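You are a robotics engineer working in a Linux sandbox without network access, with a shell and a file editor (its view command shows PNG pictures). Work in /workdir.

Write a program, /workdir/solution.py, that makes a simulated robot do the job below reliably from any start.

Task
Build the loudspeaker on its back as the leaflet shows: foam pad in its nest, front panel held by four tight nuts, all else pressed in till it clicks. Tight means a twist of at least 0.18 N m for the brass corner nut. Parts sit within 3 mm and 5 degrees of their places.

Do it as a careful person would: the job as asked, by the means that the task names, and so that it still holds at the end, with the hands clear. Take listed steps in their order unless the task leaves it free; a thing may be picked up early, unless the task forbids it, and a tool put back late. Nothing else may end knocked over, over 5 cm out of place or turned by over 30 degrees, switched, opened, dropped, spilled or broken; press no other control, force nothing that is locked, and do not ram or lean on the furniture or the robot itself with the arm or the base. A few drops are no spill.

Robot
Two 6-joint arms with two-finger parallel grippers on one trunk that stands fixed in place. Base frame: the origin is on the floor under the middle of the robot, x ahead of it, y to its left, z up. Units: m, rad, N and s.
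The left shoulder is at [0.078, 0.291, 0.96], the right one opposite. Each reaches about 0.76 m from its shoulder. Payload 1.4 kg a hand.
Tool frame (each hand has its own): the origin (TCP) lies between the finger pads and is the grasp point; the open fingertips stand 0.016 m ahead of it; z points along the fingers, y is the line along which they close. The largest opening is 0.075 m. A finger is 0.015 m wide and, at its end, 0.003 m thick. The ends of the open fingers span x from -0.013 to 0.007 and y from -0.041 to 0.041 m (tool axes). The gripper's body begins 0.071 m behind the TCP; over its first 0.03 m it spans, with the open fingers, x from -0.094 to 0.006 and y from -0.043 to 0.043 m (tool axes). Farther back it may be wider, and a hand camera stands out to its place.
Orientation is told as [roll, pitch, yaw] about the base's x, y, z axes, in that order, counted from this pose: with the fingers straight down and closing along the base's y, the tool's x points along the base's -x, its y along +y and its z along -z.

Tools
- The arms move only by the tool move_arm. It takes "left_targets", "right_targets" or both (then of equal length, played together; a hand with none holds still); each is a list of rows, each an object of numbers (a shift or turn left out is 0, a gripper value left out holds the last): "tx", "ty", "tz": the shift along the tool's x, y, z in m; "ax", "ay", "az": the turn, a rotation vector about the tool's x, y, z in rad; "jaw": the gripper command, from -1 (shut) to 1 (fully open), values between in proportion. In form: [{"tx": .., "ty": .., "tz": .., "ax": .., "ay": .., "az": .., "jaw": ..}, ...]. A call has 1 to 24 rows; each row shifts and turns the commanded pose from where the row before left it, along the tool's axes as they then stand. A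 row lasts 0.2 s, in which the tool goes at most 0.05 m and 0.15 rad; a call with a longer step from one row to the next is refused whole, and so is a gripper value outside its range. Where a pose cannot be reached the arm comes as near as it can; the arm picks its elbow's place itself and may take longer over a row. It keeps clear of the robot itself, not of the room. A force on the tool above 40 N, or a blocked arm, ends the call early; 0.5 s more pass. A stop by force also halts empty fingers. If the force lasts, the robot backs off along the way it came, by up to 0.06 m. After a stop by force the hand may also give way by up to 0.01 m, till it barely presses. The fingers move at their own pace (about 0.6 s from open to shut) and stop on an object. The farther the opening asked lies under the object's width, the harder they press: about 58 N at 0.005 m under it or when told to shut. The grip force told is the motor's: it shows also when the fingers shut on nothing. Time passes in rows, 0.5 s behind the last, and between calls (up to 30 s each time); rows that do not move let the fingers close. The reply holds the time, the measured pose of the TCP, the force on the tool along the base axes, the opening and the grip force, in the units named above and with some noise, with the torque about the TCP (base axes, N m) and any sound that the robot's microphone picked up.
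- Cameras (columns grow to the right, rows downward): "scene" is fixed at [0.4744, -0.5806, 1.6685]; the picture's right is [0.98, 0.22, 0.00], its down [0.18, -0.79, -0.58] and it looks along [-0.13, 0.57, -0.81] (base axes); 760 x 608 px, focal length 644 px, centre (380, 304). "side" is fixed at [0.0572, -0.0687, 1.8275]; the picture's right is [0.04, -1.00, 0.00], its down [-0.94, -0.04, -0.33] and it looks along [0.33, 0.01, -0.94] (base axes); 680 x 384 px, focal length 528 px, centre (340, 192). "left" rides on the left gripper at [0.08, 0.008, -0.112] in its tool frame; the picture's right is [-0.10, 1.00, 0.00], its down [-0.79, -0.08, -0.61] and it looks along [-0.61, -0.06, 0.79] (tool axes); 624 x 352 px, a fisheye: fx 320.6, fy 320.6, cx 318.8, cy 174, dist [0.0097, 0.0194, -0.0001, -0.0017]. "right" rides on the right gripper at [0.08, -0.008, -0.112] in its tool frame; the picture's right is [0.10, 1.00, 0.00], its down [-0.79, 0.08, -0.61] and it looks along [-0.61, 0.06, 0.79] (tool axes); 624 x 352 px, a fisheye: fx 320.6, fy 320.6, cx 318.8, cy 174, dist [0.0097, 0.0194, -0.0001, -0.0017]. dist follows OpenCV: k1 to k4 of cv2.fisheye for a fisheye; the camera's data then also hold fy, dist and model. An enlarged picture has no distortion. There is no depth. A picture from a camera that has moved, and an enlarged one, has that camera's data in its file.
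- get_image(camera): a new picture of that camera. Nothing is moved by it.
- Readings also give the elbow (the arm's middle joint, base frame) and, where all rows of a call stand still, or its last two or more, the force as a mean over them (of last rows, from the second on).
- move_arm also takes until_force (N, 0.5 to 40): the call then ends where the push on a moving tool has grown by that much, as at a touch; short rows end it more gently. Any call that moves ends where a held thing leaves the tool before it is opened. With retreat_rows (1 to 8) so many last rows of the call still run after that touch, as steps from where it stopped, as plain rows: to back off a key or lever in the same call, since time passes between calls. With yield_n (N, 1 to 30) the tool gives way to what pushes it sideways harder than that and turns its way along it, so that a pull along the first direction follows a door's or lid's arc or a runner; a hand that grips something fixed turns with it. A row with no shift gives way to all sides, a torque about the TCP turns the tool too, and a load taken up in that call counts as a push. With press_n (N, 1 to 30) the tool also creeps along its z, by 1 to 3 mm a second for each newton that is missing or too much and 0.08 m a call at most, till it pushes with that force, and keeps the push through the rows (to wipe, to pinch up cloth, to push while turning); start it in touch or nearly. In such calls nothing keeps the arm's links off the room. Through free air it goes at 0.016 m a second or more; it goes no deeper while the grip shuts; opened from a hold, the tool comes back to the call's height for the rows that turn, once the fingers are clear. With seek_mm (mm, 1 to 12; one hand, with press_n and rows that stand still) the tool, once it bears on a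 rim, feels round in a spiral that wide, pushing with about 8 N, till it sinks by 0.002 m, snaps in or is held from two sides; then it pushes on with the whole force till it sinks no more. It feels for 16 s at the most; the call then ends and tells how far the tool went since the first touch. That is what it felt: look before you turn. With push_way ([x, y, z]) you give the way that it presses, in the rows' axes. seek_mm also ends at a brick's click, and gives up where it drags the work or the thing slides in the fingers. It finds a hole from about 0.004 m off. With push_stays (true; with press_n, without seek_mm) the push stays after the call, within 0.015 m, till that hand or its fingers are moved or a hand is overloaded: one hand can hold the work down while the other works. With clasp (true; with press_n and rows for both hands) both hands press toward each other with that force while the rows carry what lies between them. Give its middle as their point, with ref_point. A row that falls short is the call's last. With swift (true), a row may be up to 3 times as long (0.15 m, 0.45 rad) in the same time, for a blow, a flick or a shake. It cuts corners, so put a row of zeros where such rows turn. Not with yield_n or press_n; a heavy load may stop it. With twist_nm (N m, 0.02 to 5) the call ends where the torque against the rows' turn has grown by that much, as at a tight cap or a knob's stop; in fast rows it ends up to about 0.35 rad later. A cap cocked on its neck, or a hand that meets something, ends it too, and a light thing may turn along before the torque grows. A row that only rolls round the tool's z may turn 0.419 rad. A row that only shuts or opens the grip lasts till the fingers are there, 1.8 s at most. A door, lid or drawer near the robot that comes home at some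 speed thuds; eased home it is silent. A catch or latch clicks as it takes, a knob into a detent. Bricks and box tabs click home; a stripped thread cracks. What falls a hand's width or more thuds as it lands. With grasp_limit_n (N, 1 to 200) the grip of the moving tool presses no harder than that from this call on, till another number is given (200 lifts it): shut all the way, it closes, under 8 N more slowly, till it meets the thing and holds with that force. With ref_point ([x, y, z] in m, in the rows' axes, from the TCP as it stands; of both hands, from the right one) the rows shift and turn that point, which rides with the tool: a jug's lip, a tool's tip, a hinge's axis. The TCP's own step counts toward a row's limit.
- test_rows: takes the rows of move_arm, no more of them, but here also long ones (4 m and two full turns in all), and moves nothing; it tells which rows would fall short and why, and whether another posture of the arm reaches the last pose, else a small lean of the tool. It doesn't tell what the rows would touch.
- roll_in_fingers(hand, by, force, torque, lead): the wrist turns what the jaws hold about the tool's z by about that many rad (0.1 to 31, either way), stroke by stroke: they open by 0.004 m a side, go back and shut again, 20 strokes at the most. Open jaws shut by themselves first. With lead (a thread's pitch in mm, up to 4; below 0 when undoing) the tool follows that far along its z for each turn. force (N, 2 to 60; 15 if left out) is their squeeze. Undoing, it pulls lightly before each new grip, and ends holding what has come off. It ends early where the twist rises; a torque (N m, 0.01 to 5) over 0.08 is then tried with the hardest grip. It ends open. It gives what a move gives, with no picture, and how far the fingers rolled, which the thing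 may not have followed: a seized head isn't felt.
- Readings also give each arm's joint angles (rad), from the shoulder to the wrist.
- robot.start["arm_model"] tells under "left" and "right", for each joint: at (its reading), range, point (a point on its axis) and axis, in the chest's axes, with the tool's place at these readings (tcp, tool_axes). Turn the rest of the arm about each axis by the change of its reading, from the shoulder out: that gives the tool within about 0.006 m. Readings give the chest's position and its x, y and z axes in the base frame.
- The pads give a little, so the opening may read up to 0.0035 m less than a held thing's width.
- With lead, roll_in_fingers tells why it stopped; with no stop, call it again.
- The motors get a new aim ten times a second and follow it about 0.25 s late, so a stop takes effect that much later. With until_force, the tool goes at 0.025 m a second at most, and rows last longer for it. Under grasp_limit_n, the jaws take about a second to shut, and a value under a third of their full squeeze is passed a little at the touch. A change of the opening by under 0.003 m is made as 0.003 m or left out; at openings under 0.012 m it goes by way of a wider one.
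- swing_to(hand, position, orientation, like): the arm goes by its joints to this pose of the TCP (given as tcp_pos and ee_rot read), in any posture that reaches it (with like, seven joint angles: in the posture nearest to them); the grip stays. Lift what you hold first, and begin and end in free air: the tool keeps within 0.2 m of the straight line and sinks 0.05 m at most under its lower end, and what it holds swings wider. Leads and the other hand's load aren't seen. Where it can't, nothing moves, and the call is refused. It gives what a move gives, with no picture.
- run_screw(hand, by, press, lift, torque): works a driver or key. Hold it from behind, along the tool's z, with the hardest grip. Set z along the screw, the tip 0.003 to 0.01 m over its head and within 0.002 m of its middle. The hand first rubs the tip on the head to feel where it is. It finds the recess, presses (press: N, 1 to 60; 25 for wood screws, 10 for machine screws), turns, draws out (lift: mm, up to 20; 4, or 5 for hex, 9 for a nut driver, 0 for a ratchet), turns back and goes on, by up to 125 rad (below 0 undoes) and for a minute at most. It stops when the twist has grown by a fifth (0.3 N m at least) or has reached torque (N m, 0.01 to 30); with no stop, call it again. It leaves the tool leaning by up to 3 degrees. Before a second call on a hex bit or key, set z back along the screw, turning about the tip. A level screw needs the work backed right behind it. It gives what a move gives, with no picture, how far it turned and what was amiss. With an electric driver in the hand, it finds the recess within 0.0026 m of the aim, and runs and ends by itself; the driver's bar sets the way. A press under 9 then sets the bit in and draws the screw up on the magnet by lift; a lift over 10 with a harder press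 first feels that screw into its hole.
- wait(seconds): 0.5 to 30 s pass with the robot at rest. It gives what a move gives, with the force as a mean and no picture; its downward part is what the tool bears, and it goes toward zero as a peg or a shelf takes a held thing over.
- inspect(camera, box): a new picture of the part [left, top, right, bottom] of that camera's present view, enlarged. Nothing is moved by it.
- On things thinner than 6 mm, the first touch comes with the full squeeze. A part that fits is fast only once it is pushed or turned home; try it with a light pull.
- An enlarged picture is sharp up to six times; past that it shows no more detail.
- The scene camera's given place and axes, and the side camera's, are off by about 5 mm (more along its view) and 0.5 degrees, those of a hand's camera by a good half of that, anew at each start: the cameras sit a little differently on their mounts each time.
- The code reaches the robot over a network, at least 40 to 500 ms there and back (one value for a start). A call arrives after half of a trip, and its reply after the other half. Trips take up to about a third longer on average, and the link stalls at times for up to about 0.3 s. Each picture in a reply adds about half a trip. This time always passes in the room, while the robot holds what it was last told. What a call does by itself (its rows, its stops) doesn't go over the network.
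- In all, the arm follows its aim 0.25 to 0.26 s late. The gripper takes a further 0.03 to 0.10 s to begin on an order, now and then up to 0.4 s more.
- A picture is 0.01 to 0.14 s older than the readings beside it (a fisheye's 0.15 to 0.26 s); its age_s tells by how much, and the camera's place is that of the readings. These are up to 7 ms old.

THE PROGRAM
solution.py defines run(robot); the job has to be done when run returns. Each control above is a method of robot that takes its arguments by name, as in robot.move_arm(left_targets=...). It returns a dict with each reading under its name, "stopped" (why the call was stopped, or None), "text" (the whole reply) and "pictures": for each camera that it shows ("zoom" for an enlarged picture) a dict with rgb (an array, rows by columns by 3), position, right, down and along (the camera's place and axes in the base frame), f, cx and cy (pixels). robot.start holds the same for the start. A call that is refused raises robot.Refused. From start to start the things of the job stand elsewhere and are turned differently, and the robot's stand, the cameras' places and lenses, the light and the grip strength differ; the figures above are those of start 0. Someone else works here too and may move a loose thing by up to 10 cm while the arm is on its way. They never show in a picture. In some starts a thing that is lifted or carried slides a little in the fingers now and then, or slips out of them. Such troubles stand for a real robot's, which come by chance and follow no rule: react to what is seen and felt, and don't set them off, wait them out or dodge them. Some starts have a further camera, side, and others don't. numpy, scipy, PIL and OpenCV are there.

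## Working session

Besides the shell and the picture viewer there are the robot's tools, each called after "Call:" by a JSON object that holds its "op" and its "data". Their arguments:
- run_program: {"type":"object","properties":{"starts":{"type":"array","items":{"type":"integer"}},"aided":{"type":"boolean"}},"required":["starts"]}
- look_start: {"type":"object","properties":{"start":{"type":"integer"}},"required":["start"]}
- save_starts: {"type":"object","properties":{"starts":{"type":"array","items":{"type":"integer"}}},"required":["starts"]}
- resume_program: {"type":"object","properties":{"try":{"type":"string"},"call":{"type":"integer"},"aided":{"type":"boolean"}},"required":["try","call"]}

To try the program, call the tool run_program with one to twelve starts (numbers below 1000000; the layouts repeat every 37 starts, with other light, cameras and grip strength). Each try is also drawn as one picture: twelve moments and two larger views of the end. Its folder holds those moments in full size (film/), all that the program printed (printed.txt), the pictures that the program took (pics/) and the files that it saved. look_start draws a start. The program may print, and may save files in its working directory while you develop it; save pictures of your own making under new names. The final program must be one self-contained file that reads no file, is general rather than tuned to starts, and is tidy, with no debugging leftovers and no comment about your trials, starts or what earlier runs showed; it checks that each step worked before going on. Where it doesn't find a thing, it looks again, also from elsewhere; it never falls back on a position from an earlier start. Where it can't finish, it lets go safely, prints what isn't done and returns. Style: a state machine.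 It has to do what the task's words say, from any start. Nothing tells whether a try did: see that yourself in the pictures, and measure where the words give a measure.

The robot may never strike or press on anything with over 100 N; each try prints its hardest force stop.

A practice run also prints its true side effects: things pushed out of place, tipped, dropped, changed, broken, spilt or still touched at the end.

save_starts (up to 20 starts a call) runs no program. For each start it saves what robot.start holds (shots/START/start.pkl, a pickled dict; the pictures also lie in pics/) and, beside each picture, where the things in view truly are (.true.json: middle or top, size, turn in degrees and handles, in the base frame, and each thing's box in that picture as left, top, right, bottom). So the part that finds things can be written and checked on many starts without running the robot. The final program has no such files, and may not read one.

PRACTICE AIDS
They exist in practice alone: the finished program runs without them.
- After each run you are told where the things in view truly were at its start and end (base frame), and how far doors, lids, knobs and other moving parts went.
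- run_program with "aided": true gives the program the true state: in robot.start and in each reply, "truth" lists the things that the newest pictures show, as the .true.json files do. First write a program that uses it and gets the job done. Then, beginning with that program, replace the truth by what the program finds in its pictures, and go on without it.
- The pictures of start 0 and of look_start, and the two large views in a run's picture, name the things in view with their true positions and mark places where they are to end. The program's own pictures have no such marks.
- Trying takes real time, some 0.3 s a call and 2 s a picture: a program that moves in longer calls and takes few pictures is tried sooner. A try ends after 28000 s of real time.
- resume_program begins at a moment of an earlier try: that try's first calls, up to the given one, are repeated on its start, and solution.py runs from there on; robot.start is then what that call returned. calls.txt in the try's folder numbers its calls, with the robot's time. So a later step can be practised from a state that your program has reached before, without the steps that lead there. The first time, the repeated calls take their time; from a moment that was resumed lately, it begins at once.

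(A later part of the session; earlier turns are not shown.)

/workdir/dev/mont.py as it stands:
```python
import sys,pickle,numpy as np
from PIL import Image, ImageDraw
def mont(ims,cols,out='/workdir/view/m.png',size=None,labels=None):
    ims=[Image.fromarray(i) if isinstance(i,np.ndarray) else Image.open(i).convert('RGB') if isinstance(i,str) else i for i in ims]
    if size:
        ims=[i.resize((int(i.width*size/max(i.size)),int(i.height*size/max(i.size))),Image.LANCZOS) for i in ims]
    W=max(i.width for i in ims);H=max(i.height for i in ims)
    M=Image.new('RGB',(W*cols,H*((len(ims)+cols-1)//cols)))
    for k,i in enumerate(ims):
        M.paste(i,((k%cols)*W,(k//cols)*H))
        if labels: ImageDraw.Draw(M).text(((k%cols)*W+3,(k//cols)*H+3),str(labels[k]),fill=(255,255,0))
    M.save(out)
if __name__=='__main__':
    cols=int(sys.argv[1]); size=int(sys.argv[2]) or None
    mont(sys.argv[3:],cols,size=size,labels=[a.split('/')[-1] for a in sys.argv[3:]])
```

Call:
{"op": "run_program", "data": {"starts": [127,130,131,134,137,148,149,150,151,152,153,154], "aided": false}}

```text
start 127: the program ran to its end; ended at 2365 s after 1189 calls; force stops 0; side effects: none; picture: runs/049_start127/film.png
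truly, at the start (base frame, m): yellow foam pad middle [0.501, 0.369, 0.784], turned -90.0 degrees; cream front panel middle [0.426, 0.222, 0.789], turned -90.0 degrees; green crossover board middle [0.392, 0.412, 0.785], turned -6.0 degrees; blue capacitor middle [0.502, 0.419, 0.779], turned 36.0 degrees; brass corner nut middle [0.321, -0.086, 0.776], turned -90.0 degrees; brass corner nut middle [0.321, -0.144, 0.776], turned -90.0 degrees; brass corner nut middle [0.321, -0.202, 0.776], turned -90.0 degrees; brass corner nut middle [0.291, -0.26, 0.776], turned 56.0 degrees; woofer middle [0.506, -0.116, 0.803], turned -90.0 degrees; silver trim ring middle [0.506, -0.256, 0.775], turned -90.0 degrees; tweeter middle [0.361, -0.262, 0.786], turned -141.0 degrees; grey port tube middle [0.356, -0.124, 0.784], turned -71.0 degrees; grey port tube middle [0.295, -0.314, 0.784], turned 125.0 degrees; speaker cabinet middle [0.426, 0.044, 0.823], turned -90.0 degrees; speaker work board middle [0.426, 0.044, 0.773], turned -90.0 degrees; loudspeaker leaflet middle [0.678, -0.05, 0.893], turned -90.0 degrees
truly, at the end (base frame, m): yellow foam pad middle [0.361, 0.038, 0.794], turned -89.0 degrees; cream front panel middle [0.407, 0.038, 0.86], turned -89.0 degrees; green crossover board middle [0.46, 0.04, 0.795], turned -89.0 degrees; blue capacitor middle [0.46, 0.021, 0.801], turned 90.0 degrees; brass corner nut middle [0.312, -0.02, 0.87], turned -88.0 degrees; brass corner nut middle [0.504, 0.097, 0.87], turned 153.0 degrees; brass corner nut middle [0.31, 0.094, 0.87], turned 89.0 degrees; brass corner nut middle [0.506, -0.017, 0.87], turned -167.0 degrees; woofer middle [0.371, 0.038, 0.856], turned -60.0 degrees; silver trim ring middle [0.371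, 0.038, 0.873], turned -44.0 degrees; tweeter middle [0.477, 0.039, 0.865], turned -110.0 degrees; grey port tube middle [0.445, -0.005, 0.855], turned 115.0 degrees; grey port tube middle [0.443, 0.083, 0.855], turned -86.0 degrees
truly, parts that move: lighter trigger slides from 0 (shut) to 3 (open) mm: -0 at the start, -0 to -0 on the way, -0 at the end; music box lid turns from 0 (shut) to 100 (open) degrees: -0 at the start, -0 to -0 on the way, -0 at the end
nut: the fingers missed the nut
nut: stopped in row 1 (right hand): the held thing left the tool; the commanded pose is now the measured one
The loudspeaker is built.

start 130: the program ran to its end; ended at 2340 s after 1217 calls; force stops 0; side effects: none; picture: runs/049_start130/film.png
truly, at the start (base frame, m): yellow foam pad middle [0.451, 0.219, 0.784], turned -90.0 degrees; cream front panel middle [0.376, 0.072, 0.789], turned -90.0 degrees; green crossover board middle [0.303, 0.266, 0.785], turned -161.0 degrees; blue capacitor middle [0.406, 0.268, 0.779], turned -112.0 degrees; brass corner nut middle [0.271, -0.236, 0.776], turned -90.0 degrees; brass corner nut middle [0.271, -0.294, 0.776], turned -90.0 degrees; brass corner nut middle [0.269, -0.327, 0.776], turned 171.0 degrees; brass corner nut middle [0.271, -0.41, 0.776], turned -90.0 degrees; woofer middle [0.456, -0.266, 0.803], turned -90.0 degrees; silver trim ring middle [0.456, -0.406, 0.775], turned -90.0 degrees; tweeter middle [0.342, -0.468, 0.786], turned 2.0 degrees; grey port tube middle [0.429, -0.507, 0.778], turned -46.0 degrees; grey port tube middle [0.363, -0.406, 0.784], turned -71.0 degrees; speaker cabinet middle [0.376, -0.106, 0.823], turned -90.0 degrees; speaker work board middle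 [0.376, -0.106, 0.773], turned -90.0 degrees; loudspeaker leaflet middle [0.628, -0.2, 0.893], turned -90.0 degrees
truly, at the end (base frame, m): yellow foam pad middle [0.325, -0.095, 0.798], turned -94.0 degrees; cream front panel middle [0.373, -0.099, 0.86], turned -94.0 degrees; green crossover board middle [0.425, -0.103, 0.795], turned -94.0 degrees; blue capacitor middle [0.424, -0.122, 0.801], turned 71.0 degrees; brass corner nut middle [0.272, -0.15, 0.87], turned 90.0 degrees; brass corner nut middle [0.474, -0.049, 0.87], turned 142.0 degrees; brass corner nut middle [0.28, -0.036, 0.87], turned -143.0 degrees; brass corner nut middle [0.466, -0.163, 0.87], turned -82.0 degrees; woofer middle [0.337, -0.097, 0.856], turned -64.0 degrees; silver trim ring middle [0.337, -0.097, 0.873], turned -68.0 degrees; tweeter middle [0.443, -0.104, 0.865], turned 59.0 degrees; grey port tube middle [0.413, -0.058, 0.855], turned -116.0 degrees; grey port tube middle [0.406, -0.146, 0.855], turned -132.0 degrees; lighter trigger middle [0.515, 0.556, 0.788], slid to -0.0 (shut 0.0, open 0.003); candle lighter middle [0.513, 0.541, 0.772], turned -100.0 degrees; coffee pot middle [0.57, -0.513, 0.805], turned 90.0 degrees
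truly, parts that move: lighter trigger slides from 0 (shut) to 3 (open) mm: -0 at the start, -0 to -0 on the way, -0 at the end; coffee mill crank turns from 0 (shut) to 360 (open) degrees: 0 at the start, 0 to 0 on the way, 0 at the end
crossover: stopped in row 7 (left hand): the held thing left the tool; the commanded pose is now the measured one
capacitor: the capacitor does not go in
nut: stopped in row 1 (right hand): the held thing left the tool; the commanded pose is now the measured one
The loudspeaker is built.

start 131: the program ran to its end; ended at 2624 s after 1238 calls; force stops 0; side effects: none; picture: runs/049_start131/film.png
truly, at the start (base frame, m): yellow foam pad middle [0.501, 0.319, 0.784], turned -90.0 degrees; cream front panel middle [0.426, 0.172, 0.789], turned -90.0 degrees; green crossover board middle [0.277, 0.354, 0.785], turned -153.0 degrees; blue capacitor middle [0.607, 0.369, 0.768], turned -23.0 degrees; brass corner nut middle [0.293, -0.107, 0.776], turned -65.0 degrees; brass corner nut middle [0.321, -0.194, 0.776], turned -90.0 degrees; brass corner nut middle [0.321, -0.252, 0.776], turned -90.0 degrees; brass corner nut middle [0.312, -0.305, 0.776], turned 132.0 degrees; woofer middle [0.506, -0.166, 0.803], turned -90.0 degrees; silver trim ring middle [0.506, -0.306, 0.775], turned -90.0 degrees; tweeter middle [0.398, -0.146, 0.786], turned -90.0 degrees; grey port tube middle [0.406, -0.187, 0.785], turned -10.0 degrees; grey port tube middle [0.388, -0.438, 0.773], turned -16.0 degrees; speaker cabinet middle [0.426, -0.006, 0.823], turned -90.0 degrees; speaker work board middle [0.426, -0.006, 0.773], turned -90.0 degrees; loudspeaker leaflet middle [0.68, -0.091, 0.893], turned -89.0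 degrees
truly, at the end (base frame, m): yellow foam pad middle [0.379, -0.002, 0.794], turned -92.0 degrees; cream front panel middle [0.426, -0.002, 0.86], turned -92.0 degrees; green crossover board middle [0.478, -0.004, 0.795], turned -92.0 degrees; blue capacitor middle [0.477, -0.023, 0.801], turned -92.0 degrees; brass corner nut middle [0.327, -0.056, 0.87], turned 135.0 degrees; brass corner nut middle [0.525, 0.051, 0.87], turned -61.0 degrees; brass corner nut middle [0.331, 0.058, 0.87], turned 156.0 degrees; brass corner nut middle [0.521, -0.063, 0.87], turned 165.0 degrees; woofer middle [0.39, 0.0, 0.856], turned 148.0 degrees; silver trim ring middle [0.39, 0.0, 0.873], turned -19.0 degrees; tweeter middle [0.496, -0.004, 0.865], turned -78.0 degrees; grey port tube middle [0.462, -0.047, 0.855], turned -100.0 degrees; grey port tube middle [0.465, 0.041, 0.855], turned -85.0 degrees; lighter trigger middle [0.565, 0.656, 0.788], slid to -0.0 (shut 0.0, open 0.003)
truly, parts that move: lighter trigger slides from 0 (shut) to 3 (open) mm: -0 at the start, -0 to -0 on the way, -0 at the end; music box lid turns from 0 (shut) to 100 (open) degrees: -0 at the start, -0 to -0 on the way, -0 at the end
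The loudspeaker is built.

start 134: the program ran to its end; ended at 2068 s after 1135 calls; force stops 0; side effects: none; picture: runs/049_start134/film.png
truly, at the start (base frame, m): yellow foam pad middle [0.501, 0.269, 0.784], turned -90.0 degrees; cream front panel middle [0.426, 0.122, 0.789], turned -90.0 degrees; green crossover board middle [0.28, 0.269, 0.785], turned -137.0 degrees; blue capacitor middle [0.397, 0.244, 0.779], turned 47.0 degrees; brass corner nut middle [0.321, -0.186, 0.776], turned -90.0 degrees; brass corner nut middle [0.321, -0.244, 0.776], turned -90.0 degrees; brass corner nut middle [0.289, -0.281, 0.776], turned 81.0 degrees; brass corner nut middle [0.321, -0.36, 0.776], turned -90.0 degrees; woofer middle [0.506, -0.216, 0.803], turned -90.0 degrees; silver trim ring middle [0.506, -0.356, 0.775], turned -90.0 degrees; tweeter middle [0.524, -0.454, 0.78], turned 0.0 degrees; grey port tube middle [0.355, -0.222, 0.785], turned 19.0 degrees; grey port tube middle [0.311, -0.418, 0.785], turned -171.0 degrees; speaker cabinet middle [0.426, -0.056, 0.823], turned -90.0 degrees; speaker work board middle [0.426, -0.056, 0.773], turned -90.0 degrees; loudspeaker leaflet middle [0.685, -0.136, 0.893], turned -90.0 degrees
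truly, at the end (base frame, m): yellow foam pad middle [0.342, -0.05, 0.794], turned -92.0 degrees; cream front panel middle [0.385, -0.05, 0.86], turned -92.0 degrees; green crossover board middle [0.438, -0.053, 0.795], turned -91.0 degrees; blue capacitor middle [0.438, -0.072, 0.801], turned -93.0 degrees; brass corner nut middle [0.287, -0.105, 0.87], turned -91.0 degrees; brass corner nut middle [0.485, 0.003, 0.87], turned -95.0 degrees; brass corner nut middle [0.291, 0.009, 0.87], turned 134.0 degrees; brass corner nut middle [0.481, -0.111, 0.87], turned -35.0 degrees; woofer middle [0.506, -0.215, 0.803], turned -90.0 degrees; silver trim ring middle [0.506, -0.355, 0.775], turned -90.0 degrees; tweeter middle [0.568, -0.461, 0.775], turned -12.0 degrees; grey port tube middle [0.421, -0.096, 0.855], turned -98.0 degrees; grey port tube middle [0.424, -0.008, 0.855], turned -84.0 degrees; lighter trigger middle [0.565, 0.606, 0.788], slid to -0.0 (shut 0.0, open 0.003); candle lighter middle [0.563, 0.591, 0.772], turned -100.0 degrees
truly, parts that move: lighter trigger slides from 0 (shut) to 3 (open) mm: -0 at the start, -0 to -0 on the way, -0 at the end; coffee mill crank turns from 0 (shut) to 360 (open) degrees: 0 at the start, 0 to 0 on the way, 0 at the end
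crossover: the crossover does not go in
nut: stopped in row 9 (right hand): the held thing left the tool; the commanded pose is now the measured one
nut: the fingers missed the nut
tweeter: stopped in row 5 (right hand): the held thing left the tool; the commanded pose is now the measured one
tweeter: stopped in row 7 (right hand): the held thing left the tool; the commanded pose is now the measured one
Not done: tweeter, woofer, ring (no way to take the tweeter to its place)

start 137: the program ran to its end; ended at 2497 s after 1354 calls; force stops 0; side effects: none; picture: runs/049_start137/film.png
truly, at the start (base frame, m): yellow foam pad middle [0.551, 0.269, 0.784], turned -90.0 degrees; cream front panel middle [0.476, 0.122, 0.789], turned -90.0 degrees; green crossover board middle [0.343, 0.317, 0.785], turned 66.0 degrees; blue capacitor middle [0.55, 0.321, 0.779], turned -142.0 degrees; brass corner nut middle [0.339, -0.154, 0.776], turned -163.0 degrees; brass corner nut middle [0.358, -0.246, 0.776], turned 166.0 degrees; brass corner nut middle [0.371, -0.302, 0.776], turned -90.0 degrees; brass corner nut middle [0.371, -0.36, 0.776], turned -90.0 degrees; woofer middle [0.556, -0.216, 0.803], turned -90.0 degrees; silver trim ring middle [0.556, -0.356, 0.775], turned -90.0 degrees; tweeter middle [0.407, -0.203, 0.786], turned -2.0 degrees; grey port tube middle [0.388, -0.414, 0.784], turned -162.0 degrees; grey port tube middle [0.332, -0.39, 0.784], turned 166.0 degrees; speaker cabinet middle [0.476, -0.056, 0.823], turned -90.0 degrees; speaker work board middle [0.476, -0.056, 0.773], turned -90.0 degrees
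truly, at the end (base frame, m): yellow foam pad middle [0.427, -0.052, 0.794], turned -92.0 degrees; cream front panel middle [0.472, -0.055, 0.86], turned -92.0 degrees; green crossover board middle [0.524, -0.057, 0.795], turned -92.0 degrees; blue capacitor middle [0.523, -0.076, 0.801], turned 164.0 degrees; brass corner nut middle [0.373, -0.109, 0.87], turned 56.0 degrees; brass corner nut middle [0.571, -0.001, 0.87], turned -156.0 degrees; brass corner nut middle [0.377, 0.005, 0.87], turned -39.0 degrees; brass corner nut middle [0.567, -0.115, 0.87], turned 177.0 degrees; woofer middle [0.436, -0.054, 0.856], turned 164.0 degrees; silver trim ring middle [0.436, -0.054, 0.873], turned -75.0 degrees; tweeter middle [0.542, -0.057, 0.865], turned -3.0 degrees; grey port tube middle [0.507, -0.1, 0.855], turned -127.0 degrees; grey port tube middle [0.51, -0.012, 0.855], turned 22.0 degrees
truly, parts that move: lighter trigger slides from 0 (shut) to 3 (open) mm: -0 at the start, -0 to -0 on the way, -0 at the end; music box lid turns from 0 (shut) to 100 (open) degrees: -0 at the start, -0 to -0 on the way, -0 at the end
nut: the nut is not on its stud
ring: stopped in row 7 (right hand): the held thing left the tool; the commanded pose is now the measured one
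ring: stopped in row 8 (right hand): the held thing left the tool; the commanded pose is now the measured one
The loudspeaker is built.

start 148: the program ran to its end; ended at 2220 s after 1197 calls; force stops 0; side effects: none; picture: runs/049_start148/film.png
truly, at the start (base frame, m): yellow foam pad middle [0.551, 0.369, 0.784], turned -90.0 degrees; cream front panel middle [0.476, 0.222, 0.789], turned -90.0 degrees; green crossover board middle [0.337, 0.389, 0.785], turned -90.0 degrees; blue capacitor middle [0.326, 0.311, 0.779], turned 12.0 degrees; brass corner nut middle [0.371, -0.086, 0.776], turned -90.0 degrees; brass corner nut middle [0.344, -0.112, 0.776], turned -170.0 degrees; brass corner nut middle [0.371, -0.202, 0.776], turned -90.0 degrees; brass corner nut middle [0.371, -0.26, 0.776], turned -90.0 degrees; woofer middle [0.556, -0.116, 0.803], turned -90.0 degrees; silver trim ring middle [0.556, -0.256, 0.775], turned -90.0 degrees; tweeter middle [0.375, -0.319, 0.786], turned -124.0 degrees; grey port tube middle [0.424, -0.206, 0.785], turned -145.0 degrees; grey port tube middle [0.431, -0.047, 0.785], turned 86.0 degrees; speaker cabinet middle [0.476, 0.044, 0.823], turned -90.0 degrees; speaker work board middle [0.476, 0.044, 0.773], turned -90.0 degrees
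truly, at the end (base frame, m): yellow foam pad middle [0.428, 0.04, 0.794], turned -92.0 degrees; cream front panel middle [0.474, 0.041, 0.86], turned -92.0 degrees; green crossover board middle [0.527, 0.038, 0.795], turned -92.0 degrees; blue capacitor middle [0.526, 0.019, 0.801], turned 9.0 degrees; brass corner nut middle [0.376, -0.014, 0.87], turned -109.0 degrees; brass corner nut middle [0.574, 0.094, 0.87], turned 78.0 degrees; brass corner nut middle [0.38, 0.1, 0.87], turned 79.0 degrees; brass corner nut middle [0.57, -0.02, 0.87], turned -68.0 degrees; woofer middle [0.438, 0.042, 0.856], turned -61.0 degrees; silver trim ring middle [0.438, 0.042, 0.873], turned -69.0 degrees; tweeter middle [0.544, 0.039, 0.865], turned 54.0 degrees; grey port tube middle [0.512, 0.084, 0.855], turned -84.0 degrees; grey port tube middle [0.51, -0.004, 0.855], turned -161.0 degrees
truly, parts that move: lighter trigger slides from 0 (shut) to 3 (open) mm: -0 at the start, -0 to -0 on the way, -0 at the end; music box lid turns from 0 (shut) to 100 (open) degrees: -0 at the start, -0 to -0 on the way, -0 at the end
The loudspeaker is built.

start 149: the program ran to its end; ended at 2196 s after 1177 calls; force stops 0; side effects: none; picture: runs/049_start149/film.png
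truly, at the start (base frame, m): yellow foam pad middle [0.551, 0.319, 0.784], turned -90.0 degrees; cream front panel middle [0.476, 0.172, 0.789], turned -90.0 degrees; green crossover board middle [0.336, 0.333, 0.785], turned 135.0 degrees; blue capacitor middle [0.332, 0.016, 0.779], turned -28.0 degrees; brass corner nut middle [0.347, -0.105, 0.776], turned -114.0 degrees; brass corner nut middle [0.342, -0.17, 0.776], turned 35.0 degrees; brass corner nut middle [0.344, -0.25, 0.776], turned 167.0 degrees; brass corner nut middle [0.371, -0.31, 0.776], turned -90.0 degrees; woofer middle [0.556, -0.166, 0.803], turned -90.0 degrees; silver trim ring middle [0.556, -0.306, 0.775], turned -90.0 degrees; tweeter middle [0.409, -0.137, 0.786], turned -5.0 degrees; grey port tube middle [0.44, -0.324, 0.784], turned -126.0 degrees; grey port tube middle [0.413, -0.23, 0.784], turned 163.0 degrees; speaker cabinet middle [0.476, -0.006, 0.823], turned -90.0 degrees; speaker work board middle [0.476, -0.006, 0.773], turned -90.0 degrees
truly, at the end (base frame, m): yellow foam pad middle [0.426, -0.011, 0.794], turned -94.0 degrees; cream front panel middle [0.472, -0.013, 0.86], turned -94.0 degrees; green crossover board middle [0.524, -0.017, 0.795], turned -95.0 degrees; blue capacitor middle [0.522, -0.036, 0.801], turned 71.0 degrees; brass corner nut middle [0.371, -0.063, 0.87], turned 69.0 degrees; brass corner nut middle [0.573, 0.036, 0.87], turned -75.0 degrees; brass corner nut middle [0.379, 0.05, 0.87], turned -141.0 degrees; brass corner nut middle [0.565, -0.077, 0.87], turned -64.0 degrees; woofer middle [0.436, -0.01, 0.856], turned -65.0 degrees; silver trim ring middle [0.436, -0.01, 0.873], turned -49.0 degrees; tweeter middle [0.542, -0.018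, 0.865], turned -9.0 degrees; grey port tube middle [0.512, 0.028, 0.855], turned -118.0 degrees; grey port tube middle [0.505, -0.06, 0.855], turned -102.0 degrees
truly, parts that move: lighter trigger slides from 0 (shut) to 3 (open) mm: -0 at the start, -0 to -0 on the way, -0 at the end
foam: the fingers missed the foam
The loudspeaker is built.

start 150: the program ran to its end; ended at 2143 s after 1118 calls; force stops 0; side effects: none; picture: runs/049_start150/film.png
truly, at the start (base frame, m): yellow foam pad middle [0.533, 0.358, 0.784], turned 113.0 degrees; cream front panel middle [0.476, 0.222, 0.789], turned -90.0 degrees; green crossover board middle [0.328, 0.375, 0.785], turned 123.0 degrees; blue capacitor middle [0.45, 0.416, 0.779], turned -21.0 degrees; brass corner nut middle [0.371, -0.086, 0.776], turned -90.0 degrees; brass corner nut middle [0.371, -0.144, 0.776], turned -90.0 degrees; brass corner nut middle [0.371, -0.202, 0.776], turned -90.0 degrees; brass corner nut middle [0.371, -0.26, 0.776], turned -90.0 degrees; woofer middle [0.556, -0.116, 0.803], turned -90.0 degrees; silver trim ring middle [0.556, -0.256, 0.775], turned -90.0 degrees; tweeter middle [0.411, -0.111, 0.786], turned -163.0 degrees; grey port tube middle [0.398, -0.329, 0.783], turned -10.0 degrees; grey port tube middle [0.452, -0.324, 0.785], turned -117.0 degrees; speaker cabinet middle [0.476, 0.044, 0.823], turned -90.0 degrees; speaker work board middle [0.476, 0.044, 0.773], turned -90.0 degrees
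truly, at the end (base frame, m): yellow foam pad middle [0.425, 0.045, 0.794], turned 91.0 degrees; cream front panel middle [0.471, 0.047, 0.86], turned -89.0 degrees; green crossover board middle [0.523, 0.048, 0.795], turned -89.0 degrees; blue capacitor middle [0.523, 0.029, 0.801], turned 70.0 degrees; brass corner nut middle [0.375, -0.012, 0.87], turned -149.0 degrees; brass corner nut middle [0.567, 0.105, 0.87], turned 156.0 degrees; brass corner nut middle [0.373, 0.102, 0.87], turned 90.0 degrees; brass corner nut middle [0.569, -0.009, 0.87], turned -89.0 degrees; woofer middle [0.435, 0.047, 0.856], turned -59.0 degrees; silver trim ring middle [0.435, 0.047, 0.873], turned -45.0 degrees; tweeter middle [0.541, 0.049, 0.865], turned 78.0 degrees; grey port tube middle [0.507, 0.092, 0.855], turned -164.0 degrees; grey port tube middle [0.509, 0.004, 0.855], turned -157.0 degrees
truly, parts that move: lighter trigger slides from 0 (shut) to 3 (open) mm: -0 at the start, -0 to -0 on the way, -0 at the end
The loudspeaker is built.

start 151: the program ran to its end; ended at 1944 s after 1059 calls; force stops 0; side effects: none; picture: runs/049_start151/film.png
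truly, at the start (base frame, m): yellow foam pad middle [0.451, 0.319, 0.784], turned -90.0 degrees; cream front panel middle [0.376, 0.172, 0.789], turned -90.0 degrees; green crossover board middle [0.351, 0.365, 0.785], turned -125.0 degrees; blue capacitor middle [0.235, 0.19, 0.779], turned -96.0 degrees; brass corner nut middle [0.273, -0.112, 0.776], turned 5.0 degrees; brass corner nut middle [0.274, -0.177, 0.776], turned 151.0 degrees; brass corner nut middle [0.271, -0.252, 0.776], turned -90.0 degrees; brass corner nut middle [0.271, -0.31, 0.776], turned -90.0 degrees; woofer middle [0.456, -0.166, 0.803], turned -90.0 degrees; silver trim ring middle [0.456, -0.306, 0.775], turned -90.0 degrees; tweeter middle [0.338, -0.112, 0.786], turned 138.0 degrees; grey port tube middle [0.32, -0.359, 0.785], turned 28.0 degrees; grey port tube middle [0.296, -0.23, 0.785], turned 166.0 degrees; speaker cabinet middle [0.376, -0.006, 0.823], turned -90.0 degrees; speaker work board middle [0.376, -0.006, 0.773], turned -90.0 degrees; loudspeaker leaflet middle [0.632, -0.095, 0.893], turned -91.0 degrees
truly, at the end (base frame, m): yellow foam pad middle [0.331, -0.006, 0.794], turned -89.0 degrees; cream front panel middle [0.376, -0.006, 0.86], turned -89.0 degrees; green crossover board middle [0.429, -0.005, 0.795], turned -89.0 degrees; blue capacitor middle [0.429, -0.024, 0.801], turned 60.0 degrees; brass corner nut middle [0.281, -0.065, 0.87], turned 10.0 degrees; brass corner nut middle [0.473, 0.052, 0.87], turned -177.0 degrees; brass corner nut middle [0.279, 0.049, 0.87], turned 23.0 degrees; brass corner nut middle [0.475, -0.062, 0.87], turned 83.0 degrees; woofer middle [0.34, -0.006, 0.856], turned 151.0 degrees; silver trim ring middle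 [0.34, -0.006, 0.873], turned -33.0 degrees; tweeter middle [0.446, -0.005, 0.865], turned 138.0 degrees; grey port tube middle [0.413, 0.039, 0.855], turned -113.0 degrees; grey port tube middle [0.414, -0.049, 0.855], turned 177.0 degrees; lighter trigger middle [0.516, 0.655, 0.788], slid to -0.0 (shut 0.0, open 0.003); coffee pot middle [0.57, -0.413, 0.805], turned 90.0 degrees; candle lighter middle [0.513, 0.641, 0.772], turned -100.0 degrees
truly, parts that move: lighter trigger slides from 0 (shut) to 3 (open) mm: -0 at the start, -0 to -0 on the way, -0 at the end
The loudspeaker is built.

start 152: the program ran to its end; ended at 2859 s after 1367 calls; force stops 0; side effects: none; picture: runs/049_start152/film.png
truly, at the start (base frame, m): yellow foam pad middle [0.401, 0.369, 0.784], turned -90.0 degrees; cream front panel middle [0.326, 0.222, 0.789], turned -90.0 degrees; green crossover board middle [0.225, 0.429, 0.785], turned 121.0 degrees; blue capacitor middle [0.189, 0.121, 0.779], turned 63.0 degrees; brass corner nut middle [0.221, -0.086, 0.776], turned -90.0 degrees; brass corner nut middle [0.221, -0.144, 0.776], turned -90.0 degrees; brass corner nut middle [0.221, -0.202, 0.776], turned -90.0 degrees; brass corner nut middle [0.221, -0.26, 0.776], turned -90.0 degrees; woofer middle [0.406, -0.116, 0.803], turned -90.0 degrees; silver trim ring middle [0.406, -0.256, 0.775], turned -90.0 degrees; tweeter middle [0.283, -0.287, 0.786], turned 172.0 degrees; grey port tube middle [0.312, -0.106, 0.785], turned -93.0 degrees; grey port tube middle [0.247, -0.06, 0.785], turned 174.0 degrees; speaker cabinet middle [0.326, 0.044, 0.823], turned -90.0 degrees; speaker work board middle [0.326, 0.044, 0.773], turned -90.0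 degrees; loudspeaker leaflet middle [0.578, -0.05, 0.893], turned -90.0 degrees
truly, at the end (base frame, m): yellow foam pad middle [0.309, 0.043, 0.794], turned -89.0 degrees; cream front panel middle [0.354, 0.045, 0.86], turned -89.0 degrees; green crossover board middle [0.406, 0.046, 0.795], turned -89.0 degrees; blue capacitor middle [0.407, 0.027, 0.801], turned -119.0 degrees; brass corner nut middle [0.258, -0.013, 0.87], turned -173.0 degrees; brass corner nut middle [0.451, 0.104, 0.87], turned 110.0 degrees; brass corner nut middle [0.257, 0.101, 0.87], turned 153.0 degrees; brass corner nut middle [0.452, -0.01, 0.87], turned -47.0 degrees; woofer middle [0.318, 0.045, 0.856], turned -74.0 degrees; silver trim ring middle [0.318, 0.045, 0.873], turned -27.0 degrees; tweeter middle [0.424, 0.047, 0.865], turned -7.0 degrees; grey port tube middle [0.392, 0.002, 0.855], turned -156.0 degrees; grey port tube middle [0.39, 0.09, 0.855], turned 169.0 degrees; lighter trigger middle [0.465, 0.706, 0.788], slid to -0.0 (shut 0.0, open 0.003); coffee pot middle [0.52, -0.363, 0.805], turned 90.0 degrees; music box lid middle [0.518, -0.73, 0.84], turned to -0.0 degrees (shut 0.0, open 100.0)
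truly, parts that move: lighter trigger slides from 0 (shut) to 3 (open) mm: -0 at the start, -0 to -0 on the way, -0 at the end; music box lid turns from 0 (shut) to 100 (open) degrees: -0 at the start, -0 to -0 on the way, -0 at the end
capacitor: a pose is out of the arm's reach
capacitor: a pose is out of the arm's reach
capacitor: stopped in row 5 (left hand): the held thing left the tool; the commanded pose is now the measured one
nut: stopped in row 1 (left hand): the held thing left the tool; the commanded pose is now the measured one
nut: stopped in row 5 (right hand): the held thing left the tool; the commanded pose is now the measured one
tube: the tube does not go in
ring: stopped in row 5 (right hand): the held thing left the tool; the commanded pose is now the measured one
The loudspeaker is built.

start 153: the program ran to its end; ended at 2314 s after 1192 calls; force stops 0; side effects: none; picture: runs/049_start153/film.png
truly, at the start (base frame, m): yellow foam pad middle [0.494, 0.39, 0.784], turned 8.0 degrees; cream front panel middle [0.426, 0.222, 0.789], turned -90.0 degrees; green crossover board middle [0.339, 0.415, 0.785], turned -143.0 degrees; blue capacitor middle [0.326, 0.347, 0.779], turned -39.0 degrees; brass corner nut middle [0.321, -0.086, 0.776], turned -90.0 degrees; brass corner nut middle [0.321, -0.144, 0.776], turned -90.0 degrees; brass corner nut middle [0.321, -0.202, 0.776], turned -90.0 degrees; brass corner nut middle [0.321, -0.26, 0.776], turned -90.0 degrees; woofer middle [0.506, -0.116, 0.803], turned -90.0 degrees; silver trim ring middle [0.506, -0.256, 0.775], turned -90.0 degrees; tweeter middle [0.37, -0.277, 0.786], turned 49.0 degrees; grey port tube middle [0.386, -0.063, 0.785], turned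 124.0 degrees; grey port tube middle [0.287, -0.321, 0.785], turned -63.0 degrees; speaker cabinet middle [0.426, 0.044, 0.823], turned -90.0 degrees; speaker work board middle [0.426, 0.044, 0.773], turned -90.0 degrees; loudspeaker leaflet middle [0.68, -0.045, 0.893], turned -90.0 degrees
truly, at the end (base frame, m): yellow foam pad middle [0.359, 0.044, 0.794], turned 91.0 degrees; cream front panel middle [0.404, 0.043, 0.86], turned -89.0 degrees; green crossover board middle [0.457, 0.043, 0.795], turned -89.0 degrees; blue capacitor middle [0.457, 0.024, 0.801], turned 90.0 degrees; brass corner nut middle [0.309, -0.015, 0.87], turned -91.0 degrees; brass corner nut middle [0.501, 0.101, 0.87], turned -56.0 degrees; brass corner nut middle [0.307, 0.099, 0.87], turned -93.0 degrees; brass corner nut middle [0.503, -0.013, 0.87], turned -24.0 degrees; woofer middle [0.368, 0.043, 0.856], turned 166.0 degrees; silver trim ring middle [0.368, 0.043, 0.873], turned -30.0 degrees; tweeter middle [0.474, 0.044, 0.865], turned 79.0 degrees; grey port tube middle [0.442, 0.0, 0.855], turned -96.0 degrees; grey port tube middle [0.441, 0.088, 0.855], turned -178.0 degrees; lighter trigger middle [0.565, 0.706, 0.788], slid to -0.0 (shut 0.0, open 0.003)
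truly, parts that move: lighter trigger slides from 0 (shut) to 3 (open) mm: -0 at the start, -0 to -0 on the way, -0 at the end; music box lid turns from 0 (shut) to 100 (open) degrees: -0 at the start, -0 to -0 on the way, -0 at the end
nut: the fingers missed the nut
The loudspeaker is built.

start 154: the program ran to its end; ended at 2162 s after 1179 calls; force stops 0; side effects: none; picture: runs/049_start154/film.png
truly, at the start (base frame, m): yellow foam pad middle [0.551, 0.319, 0.784], turned -90.0 degrees; cream front panel middle [0.476, 0.172, 0.789], turned -90.0 degrees; green crossover board middle [0.357, 0.318, 0.785], turned -87.0 degrees; blue capacitor middle [0.659, 0.359, 0.768], turned -31.0 degrees; brass corner nut middle [0.371, -0.136, 0.776], turned -90.0 degrees; brass corner nut middle [0.36, -0.195, 0.776], turned -54.0 degrees; brass corner nut middle [0.371, -0.252, 0.776], turned -90.0 degrees; brass corner nut middle [0.371, -0.279, 0.776], turned -120.0 degrees; woofer middle [0.556, -0.166, 0.803], turned -90.0 degrees; silver trim ring middle [0.556, -0.306, 0.775], turned -90.0 degrees; tweeter middle [0.429, -0.181, 0.786], turned -113.0 degrees; grey port tube middle [0.329, 0.074, 0.785], turned 83.0 degrees; grey port tube middle [0.438, -0.365, 0.785], turned -64.0 degrees; speaker cabinet middle [0.476, -0.006, 0.823], turned -90.0 degrees; speaker work board middle [0.476, -0.006, 0.773], turned -90.0 degrees
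truly, at the end (base frame, m): yellow foam pad middle [0.424, -0.001, 0.794], turned -93.0 degrees; cream front panel middle [0.47, -0.002, 0.86], turned -93.0 degrees; green crossover board middle [0.523, -0.004, 0.795], turned -92.0 degrees; brass corner nut middle [0.371, -0.054, 0.87], turned -92.0 degrees; brass corner nut middle [0.57, 0.051, 0.87], turned -63.0 degrees; brass corner nut middle [0.377, 0.06, 0.87], turned 65.0 degrees; brass corner nut middle [0.565, -0.063, 0.87], turned -125.0 degrees; woofer middle [0.434, 0.0, 0.856], turned -62.0 degrees; silver trim ring middle [0.434, 0.0, 0.873], turned -47.0 degrees; tweeter middle [0.54, -0.005, 0.865], turned -84.0 degrees; grey port tube middle [0.509, 0.04, 0.855], turned -101.0 degrees; grey port tube middle [0.505, -0.048, 0.855], turned -99.0 degrees
truly, parts that move: lighter trigger slides from 0 (shut) to 3 (open) mm: -0 at the start, -0 to -0 on the way, -0 at the end; music box lid turns from 0 (shut) to 100 (open) degrees: -0 at the start, -0 to -0 on the way, -0 at the end
nut: stopped in row 1 (left hand): the held thing left the tool; the commanded pose is now the measured one
nut: stopped in row 1 (left hand): the held thing left the tool; the commanded pose is now the measured one
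nut: something is in the hand's way
The loudspeaker is built.
```

```bash
cd /workdir; cp solution.py solution_049.py.txt; head -3 runs/049_start130/calls.txt | cut -c1-300; grep -n "grasp_limit_n" runs/049_start130/calls.txt | cut -c1-160 | head -24; ls runs/049_start130/pics | head -5; ls runs/049_start130/pics | wc -l
```

```text
1 0.9 s swing_to
2 4.8 s move_arm
3 5.6 s swing_to
000_left.json
000_left.png
000_right.json
000_right.png
000_scene.json
552
```

```bash
cd /workdir && python3 dev/mont.py 2 640 runs/049_start134/film/11* runs/049_start154/film/04* && ls runs/049_start154/film
```

```text
00_0s.png
01_47s.png
02_130s.png
03_208s.png
04_323s.png
05_500s.png
06_769s.png
07_946s.png
08_1166s.png
09_1439s.png
10_1775s.png
11_2162s.png
```

View /workdir/view/m.png

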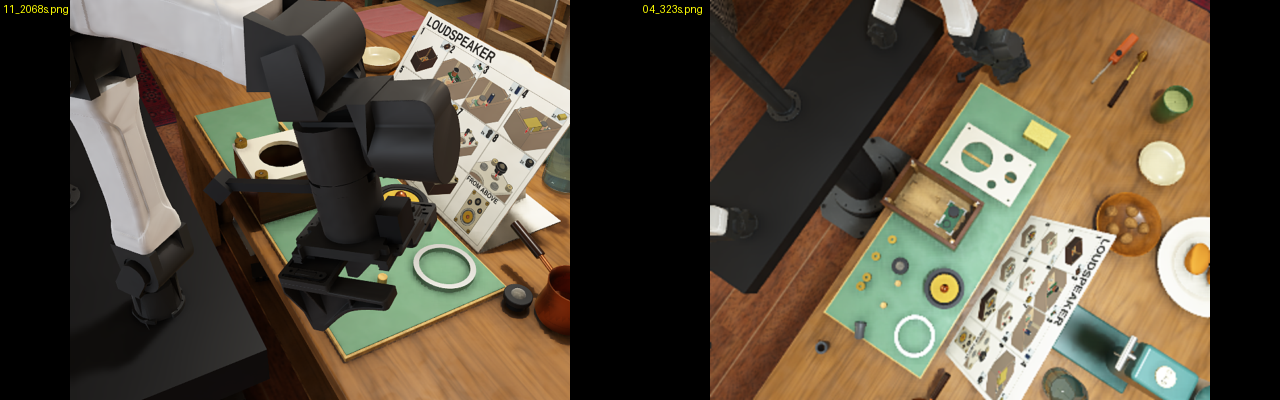

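```bash
cd /workdir && ls runs/049_start130/pics/*.png | sed 's/.*\///; s/.png//' | sed -n 30,110p | tr '\n' ' '; cat dev/mont.py
```

```text
065_zoom 066_zoom 070_zoom 075_zoom 080_zoom 090_zoom 094_zoom 096_zoom 097_zoom 098_zoom 099_zoom 1001_zoom 1007_zoom 100_zoom 1015_zoom 101_zoom 1029_zoom 1046_zoom 1050_zoom 1055_zoom 105_zoom 1060_zoom 1071_zoom 1076_zoom 1080_zoom 1085_zoom 1086_zoom 1088_zoom 1089_zoom 1091_zoom 1093_zoom 1101_zoom 1102_zoom 1107_zoom 110_zoom 1121_zoom 1125_zoom 1131_zoom 1136_zoom 1137_zoom 1139_zoom 1140_zoom 1142_zoom 114_zoom 1150_zoom 1151_zoom 1153_zoom 1165_zoom 1170_zoom 1174_zoom 1179_zoom 1180_zoom 1182_zoom 1183_zoom 1199_zoom 1204_zoom 1209_zoom 120_zoom 1214_zoom 1215_zoom 1217_zoom 1218_zoom 121_zoom 1237_zoom 1242_zoom 1247_zoom 124_zoom 1252_zoom 1253_zoom 1255_zoom 1256_zoom 125_zoom 1268_zoom 1269_zoom 1273_zoom 149_zoom 153_zoom 158_zoom 163_zoom 167_zoom 173_zoom import sys,pickle,numpy as np
from PIL import Image, ImageDraw
def mont(ims,cols,out='/workdir/view/m.png',size=None,labels=None):
    ims=[Image.fromarray(i) if isinstance(i,np.ndarray) else Image.open(i).convert('RGB') if isinstance(i,str) else i for i in ims]
    if size:
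        ims=[i.resize((int(i.width*size/max(i.size)),int(i.height*size/max(i.size))),Image.LANCZOS) for i in ims]
    W=max(i.width for i in ims);H=max(i.height for i in ims)
    M=Image.new('RGB',(W*cols,H*((len(ims)+cols-1)//cols)))
    for k,i in enumerate(ims):
        M.paste(i,((k%cols)*W,(k//cols)*H))
        if labels: ImageDraw.Draw(M).text(((k%cols)*W+3,(k//cols)*H+3),str(labels[k]),fill=(255,255,0))
    M.save(out)
if __name__=='__main__':
    cols=int(sys.argv[1]); size=int(sys.argv[2]) or None
    mont(sys.argv[3:],cols,size=size,labels=[a.split('/')[-1] for a in sys.argv[3:]])
```

```bash
cd /workdir && cat dev/t19.py; ls shots | tr '\n' ' '; ls runs/049_start130/pics/*.png | sed 's/.*\///; s/_zoom.png//' | awk '$1>170 && $1<420' | sort -n | tr '\n' ' '
```

```text
from harness import *
import sys
ck=sorted(glob.glob('/workdir/runs/044_start%s/ck*.pkl'%sys.argv[1]))[2]
restore(ck,None); b=G.b; S=b.scene
for a in b.bench.arms:
    place=PARKED*[1,a.sign,1]; print([round(float(a.calibration.rough_joints(pose(leaning(np.arctan2(*(place-a.chain.base)[1::-1]),l*DEG),place))[1]),2) for l in (5,15,25)])
for name in sys.argv[2:]:
    t=S.loose(name)[0]; T0=t.T; m=t.middle
    for tilt in t.kind.tumbles[:2]:
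        out=[]
        for yaw in (0,90,200):
            t.T=S.dropped(t.kind,shift(m)@spin(yaw*DEG)@pose(turn(tilt))@shift(-t.kind.middle)); c=time.process_time()
            try: mv,f=plan_move(S,b.bench.arms,t,b.seat); out.append('%.1f %s>%s t%.0f %.0fs'%(mv.cost,hl(mv.pick.T),hl(mv.place.T),np.degrees(tilt_of(mv.place.T@inv(mv.G))),time.process_time()-c))
            except NoWay: out.append('NOWAY %.0fs'%(time.process_time()-c))
        print(name,np.degrees(tilt[:2]),' | '.join(out),flush=True)
    t.T=T0
print(resource.getrusage(0).ru_maxrss/1024)
0 1 10 11 12 13 14 15 16 17 18 19 2 3 4 5 6 7 8 9 173 183 186 188 194 199 209 214 220 226 227 229 230 232 234 248 249 251 252 254 257 269 274 284 286 308 309 313 325 326 329 341 342 344 351 353 368 369 373 378 385 390 391 393 394 419 
```

```bash
cd /workdir && P=runs/049_start130/pics; python3 dev/mont.py 4 400 $(for n in 274 284 286 308 309 313 325 326 329 341 342 344; do echo $P/${n}_zoom.png; done)
```

```text
(no output)
```

View /workdir/view/m.png

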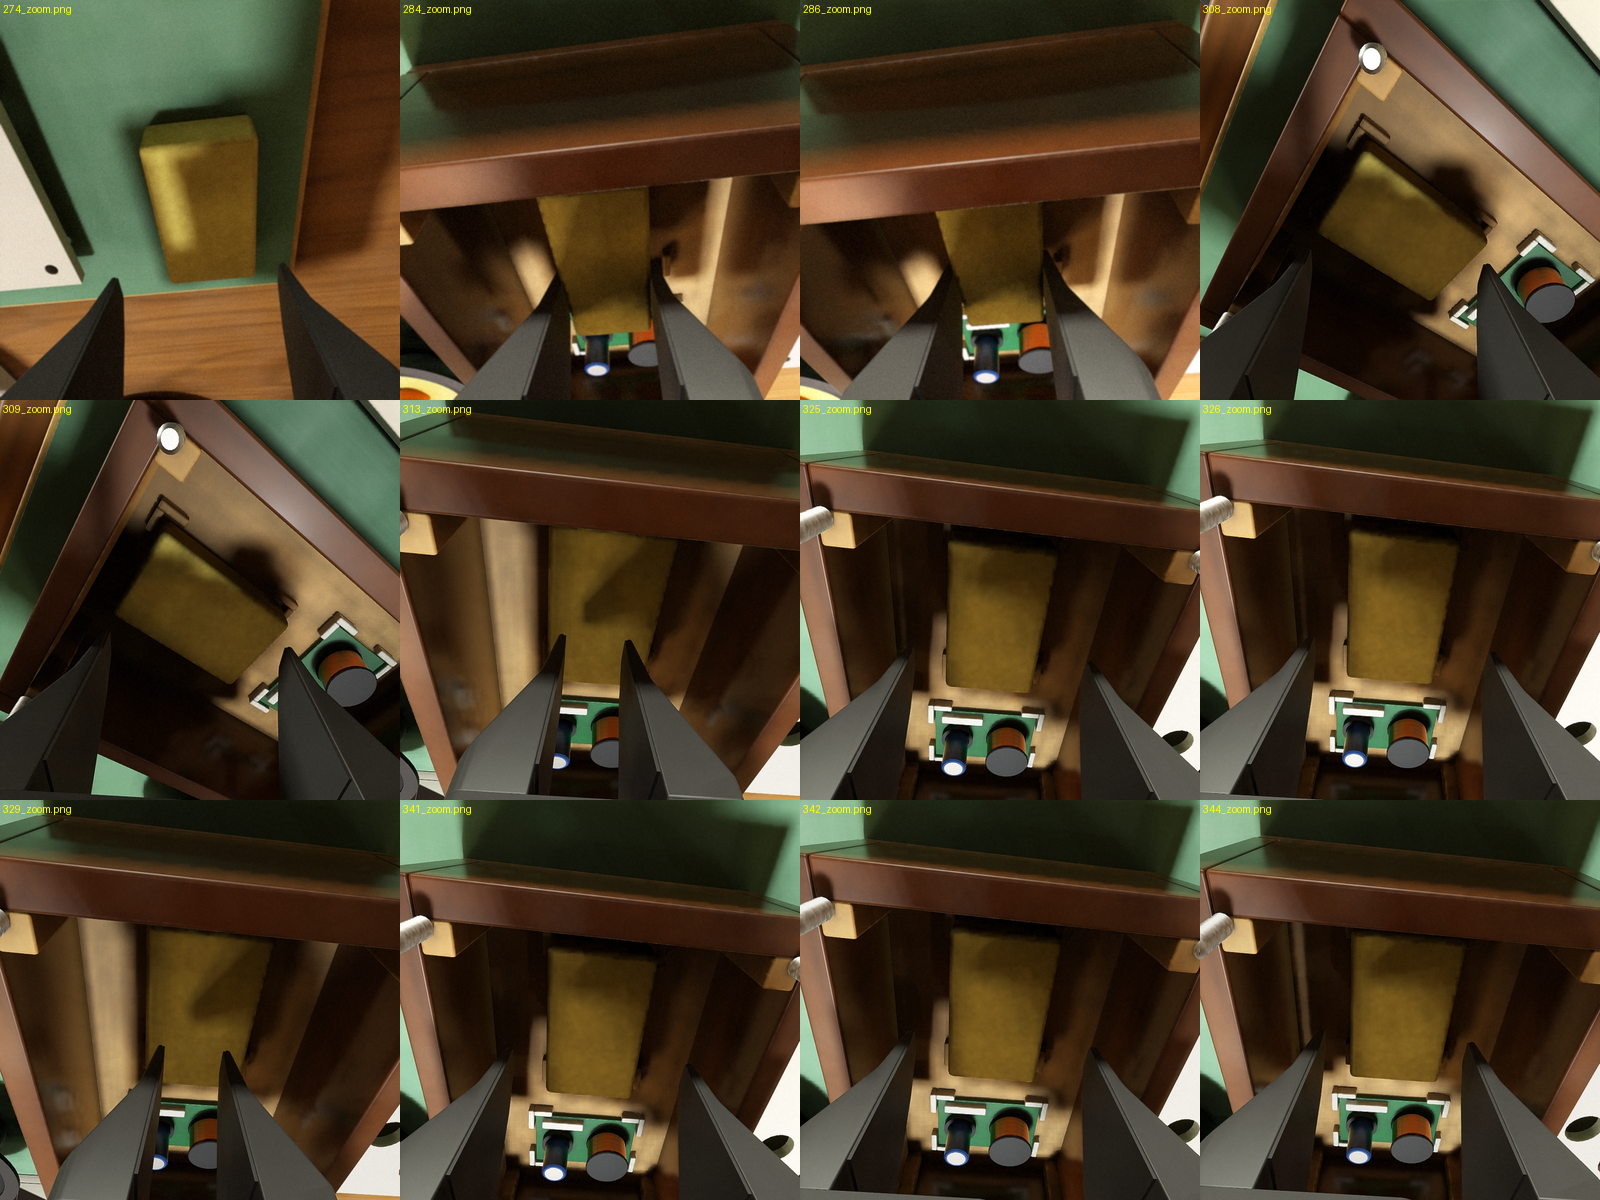

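```bash
cd /workdir && P=runs/049_start130/pics; python3 dev/mont.py 4 400 $(for n in 351 353 368 373; do echo $P/${n}_zoom.png; done); for r in runs/04[5-8]*; do awk '/^CHECK foam/{f=1;next} /^[A-Z]/{f=0} f&&/see foam/' $r/log.txt | sed -E 's/ +see foam //; s/moved \[[^]]*\] [0-9.]+deg//; s/ #[0-9]+//; s/ y-?[0-9]+//' | tr '\n' '|' | sed "s|^|${r##*/} |" | cut -c1-200; echo; done | grep tilt | sed 's/_start/ /'
```

```text
046 100 r 90/-1/-0 0.78  tilt 1 err [-0.4 1.4 3.2] t0 at [-47.0 -1.0 23.5]|
046 76 l -0/-1/-0 0.65  tilt 3 err [-1.5 -0.4 3.7] t0 at [-45.0 -1.0 23.5]|
046 77 l 0/-0/-0 0.68  tilt 5 err [0.2 0.2 3.4] t0 at [-46.0 -1.0 23.5]|l 60/-1/0 0.73  tilt 0 err [0.1 -0.0 3.6] t0 at [-46.0 -1.0 23.5]|
046 84 r -75/-1/0 0.72  tilt 0 err [-0.1 0.4 2.8] t0 at [-45.0 0.0 23.5]|
046 85 l 60/-1/-1 0.68  tilt 1 err [-2.2 1.1 4.3] t0 at [-47.0 -2.0 23.5]|
046 88 l 44/-1/-0 0.54  tilt 1 err [-0.1 -0.1 3.3] t0 at [-46.0 -1.0 23.5]|
046 89 l -0/-1/-0 0.67  tilt 8 err [-2.2 -0.5 1.9] t6 at [-49.0 -1.0 27.5]|l 45/-1/-0 0.50  tilt 7 err [-1.0 -0.2 3.5] t6 at [-49.0 -1.0 27.5]|l -0/-1/-0 0.60  tilt 8 err [-2.4 0.4 3.6] t6 at [-5
046 90 l 60/-1/-0 0.72  tilt 1 err [0.4 1.2 2.3] t0 at [-47.0 0.0 23.5]|
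046 94 l 60/-1/-1 0.73  tilt 0 err [-0.4 0.6 2.9] t0 at [-45.0 -1.0 23.5]|
046 97 r 0/-1/0 0.65  tilt 1 err [-0.4 -0.6 3.3] t0 at [-46.0 -1.0 23.5]|
047 100 r 1/-1/0 0.74  tilt 0 err [0.2 1.8 3.4] t0 at [-47.0 2.0 23.5]|
047 111 l 60/-1/-0 0.77  tilt 0 err [-0.2 -1.5 3.6] t0 at [-45.0 -2.0 23.5]|
047 112 l 59/-1/-1 0.72  tilt 1 err [-0.1 1.2 4.0] t0 at [-47.0 -1.0 23.5]|
047 115 l 60/-1/-0 0.69  tilt 1 err [1.4 0.1 3.2] t0 at [-46.0 -1.0 23.5]|
047 116 l 60/-1/0 0.73  tilt 1 err [0.3 -1.0 3.2] t0 at [-45.0 -2.0 23.5]|
047 117 l 60/-1/-0 0.76  tilt 0 err [0.9 1.0 3.2] t0 at [-46.0 1.0 23.5]|
047 118 r 0/-1/0 0.63  tilt 2 err [-2.5 -0.2 4.3] t0 at [-46.0 1.0 23.5]|
047 119 l 60/-1/-0 0.60  tilt 1 err [0.5 0.3 1.3] t0 at [-45.0 2.0 23.5]|
047 120 l -90/-1/0 0.74  tilt 6 err [0.1 -0.1 3.0] t6 at [-40.0 1.0 27.5]|l 60/-1/-0 0.59  tilt 2 err [-2.6 -1.0 1.8] t6 at [-51.0 -1.0 27.5]|l 0/-1/-0 0.79  tilt 4 err [-0.2 -0.7 3.2] t6 at [-51
047 123 l 60/-1/-0 0.57  tilt 2 err [-1.0 -0.9 5.0] t0 at [-46.0 0.0 23.5]|
047 124 r -60/-1/0 0.70  tilt 0 err [-0.1 -0.8 3.0] t0 at [-47.0 -1.0 23.5]|
047 93 r -75/-1/-0 0.70  tilt 1 err [-1.5 0.8 1.9] t0 at [-46.0 -1.0 23.5]|
048 113 l 60/-1/-0 0.58  tilt 2 err [0.0 -1.6 4.5] t0 at [-46.0 -2.0 23.5]|
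048 114 l 60/-1/-0 0.75  tilt 1 err [1.8 1.1 3.7] t0 at [-47.0 -1.0 23.5]|
048 121 r -60/-1/-0 0.67  tilt 3 err [-2.8 3.2 6.6] t0 at [-44.0 0.0 23.5]|r -75/-1/0 0.72  tilt 1 err [0.4 0.9 3.6] t0 at [-46.0 0.0 23.5]|
048 122 l 59/-1/0 0.62  tilt 2 err [-1.9 -1.3 5.1] t0 at [-43.0 -1.0 23.5]|l 75/-1/-0 0.76  tilt 1 err [-0.1 -0.4 3.4] t0 at [-43.0 -1.0 23.5]|
048 125 l 60/-1/0 0.58  tilt 2 err [-1.3 -1.4 3.9] t0 at [-46.0 -1.0 23.5]|
048 126 r 0/-1/-0 0.64  tilt 0 err [-0.6 1.4 2.2] t0 at [-47.0 1.0 23.5]|
048 128 r 0/-1/0 0.58  tilt 1 err [-1.8 0.4 4.2] t0 at [-46.0 1.0 23.5]|
048 129 l 60/-1/-0 0.74  tilt 0 err [-1.2 0.0 2.9] t0 at [-45.0 -1.0 23.5]|
048 132 r -45/-1/0 0.63  tilt 2 err [-1.9 1.7 4.5] t0 at [-46.0 2.0 23.5]|
048 133 l 60/-1/0 0.73  tilt 0 err [0.4 -0.1 3.1] t0 at [-46.0 -1.0 23.5]|
048 135 l 0/-1/-0 0.63  tilt 3 err [-1.8 0.7 3.3] t0 at [-44.0 1.0 23.5]|l -0/-1/-0 0.62  tilt 3 err [-1.0 -0.1 4.0] t0 at [-45.0 -1.0 23.5]|
048 136 l 75/-1/-0 0.74  tilt 2 err [0.4 -3.1 4.4] t0 at [-44.0 0.0 23.5]|l -0/-1/-0 0.65  tilt 1 err [-1.9 -1.5 3.3] t0 at [-45.0 0.0 23.5]|
```

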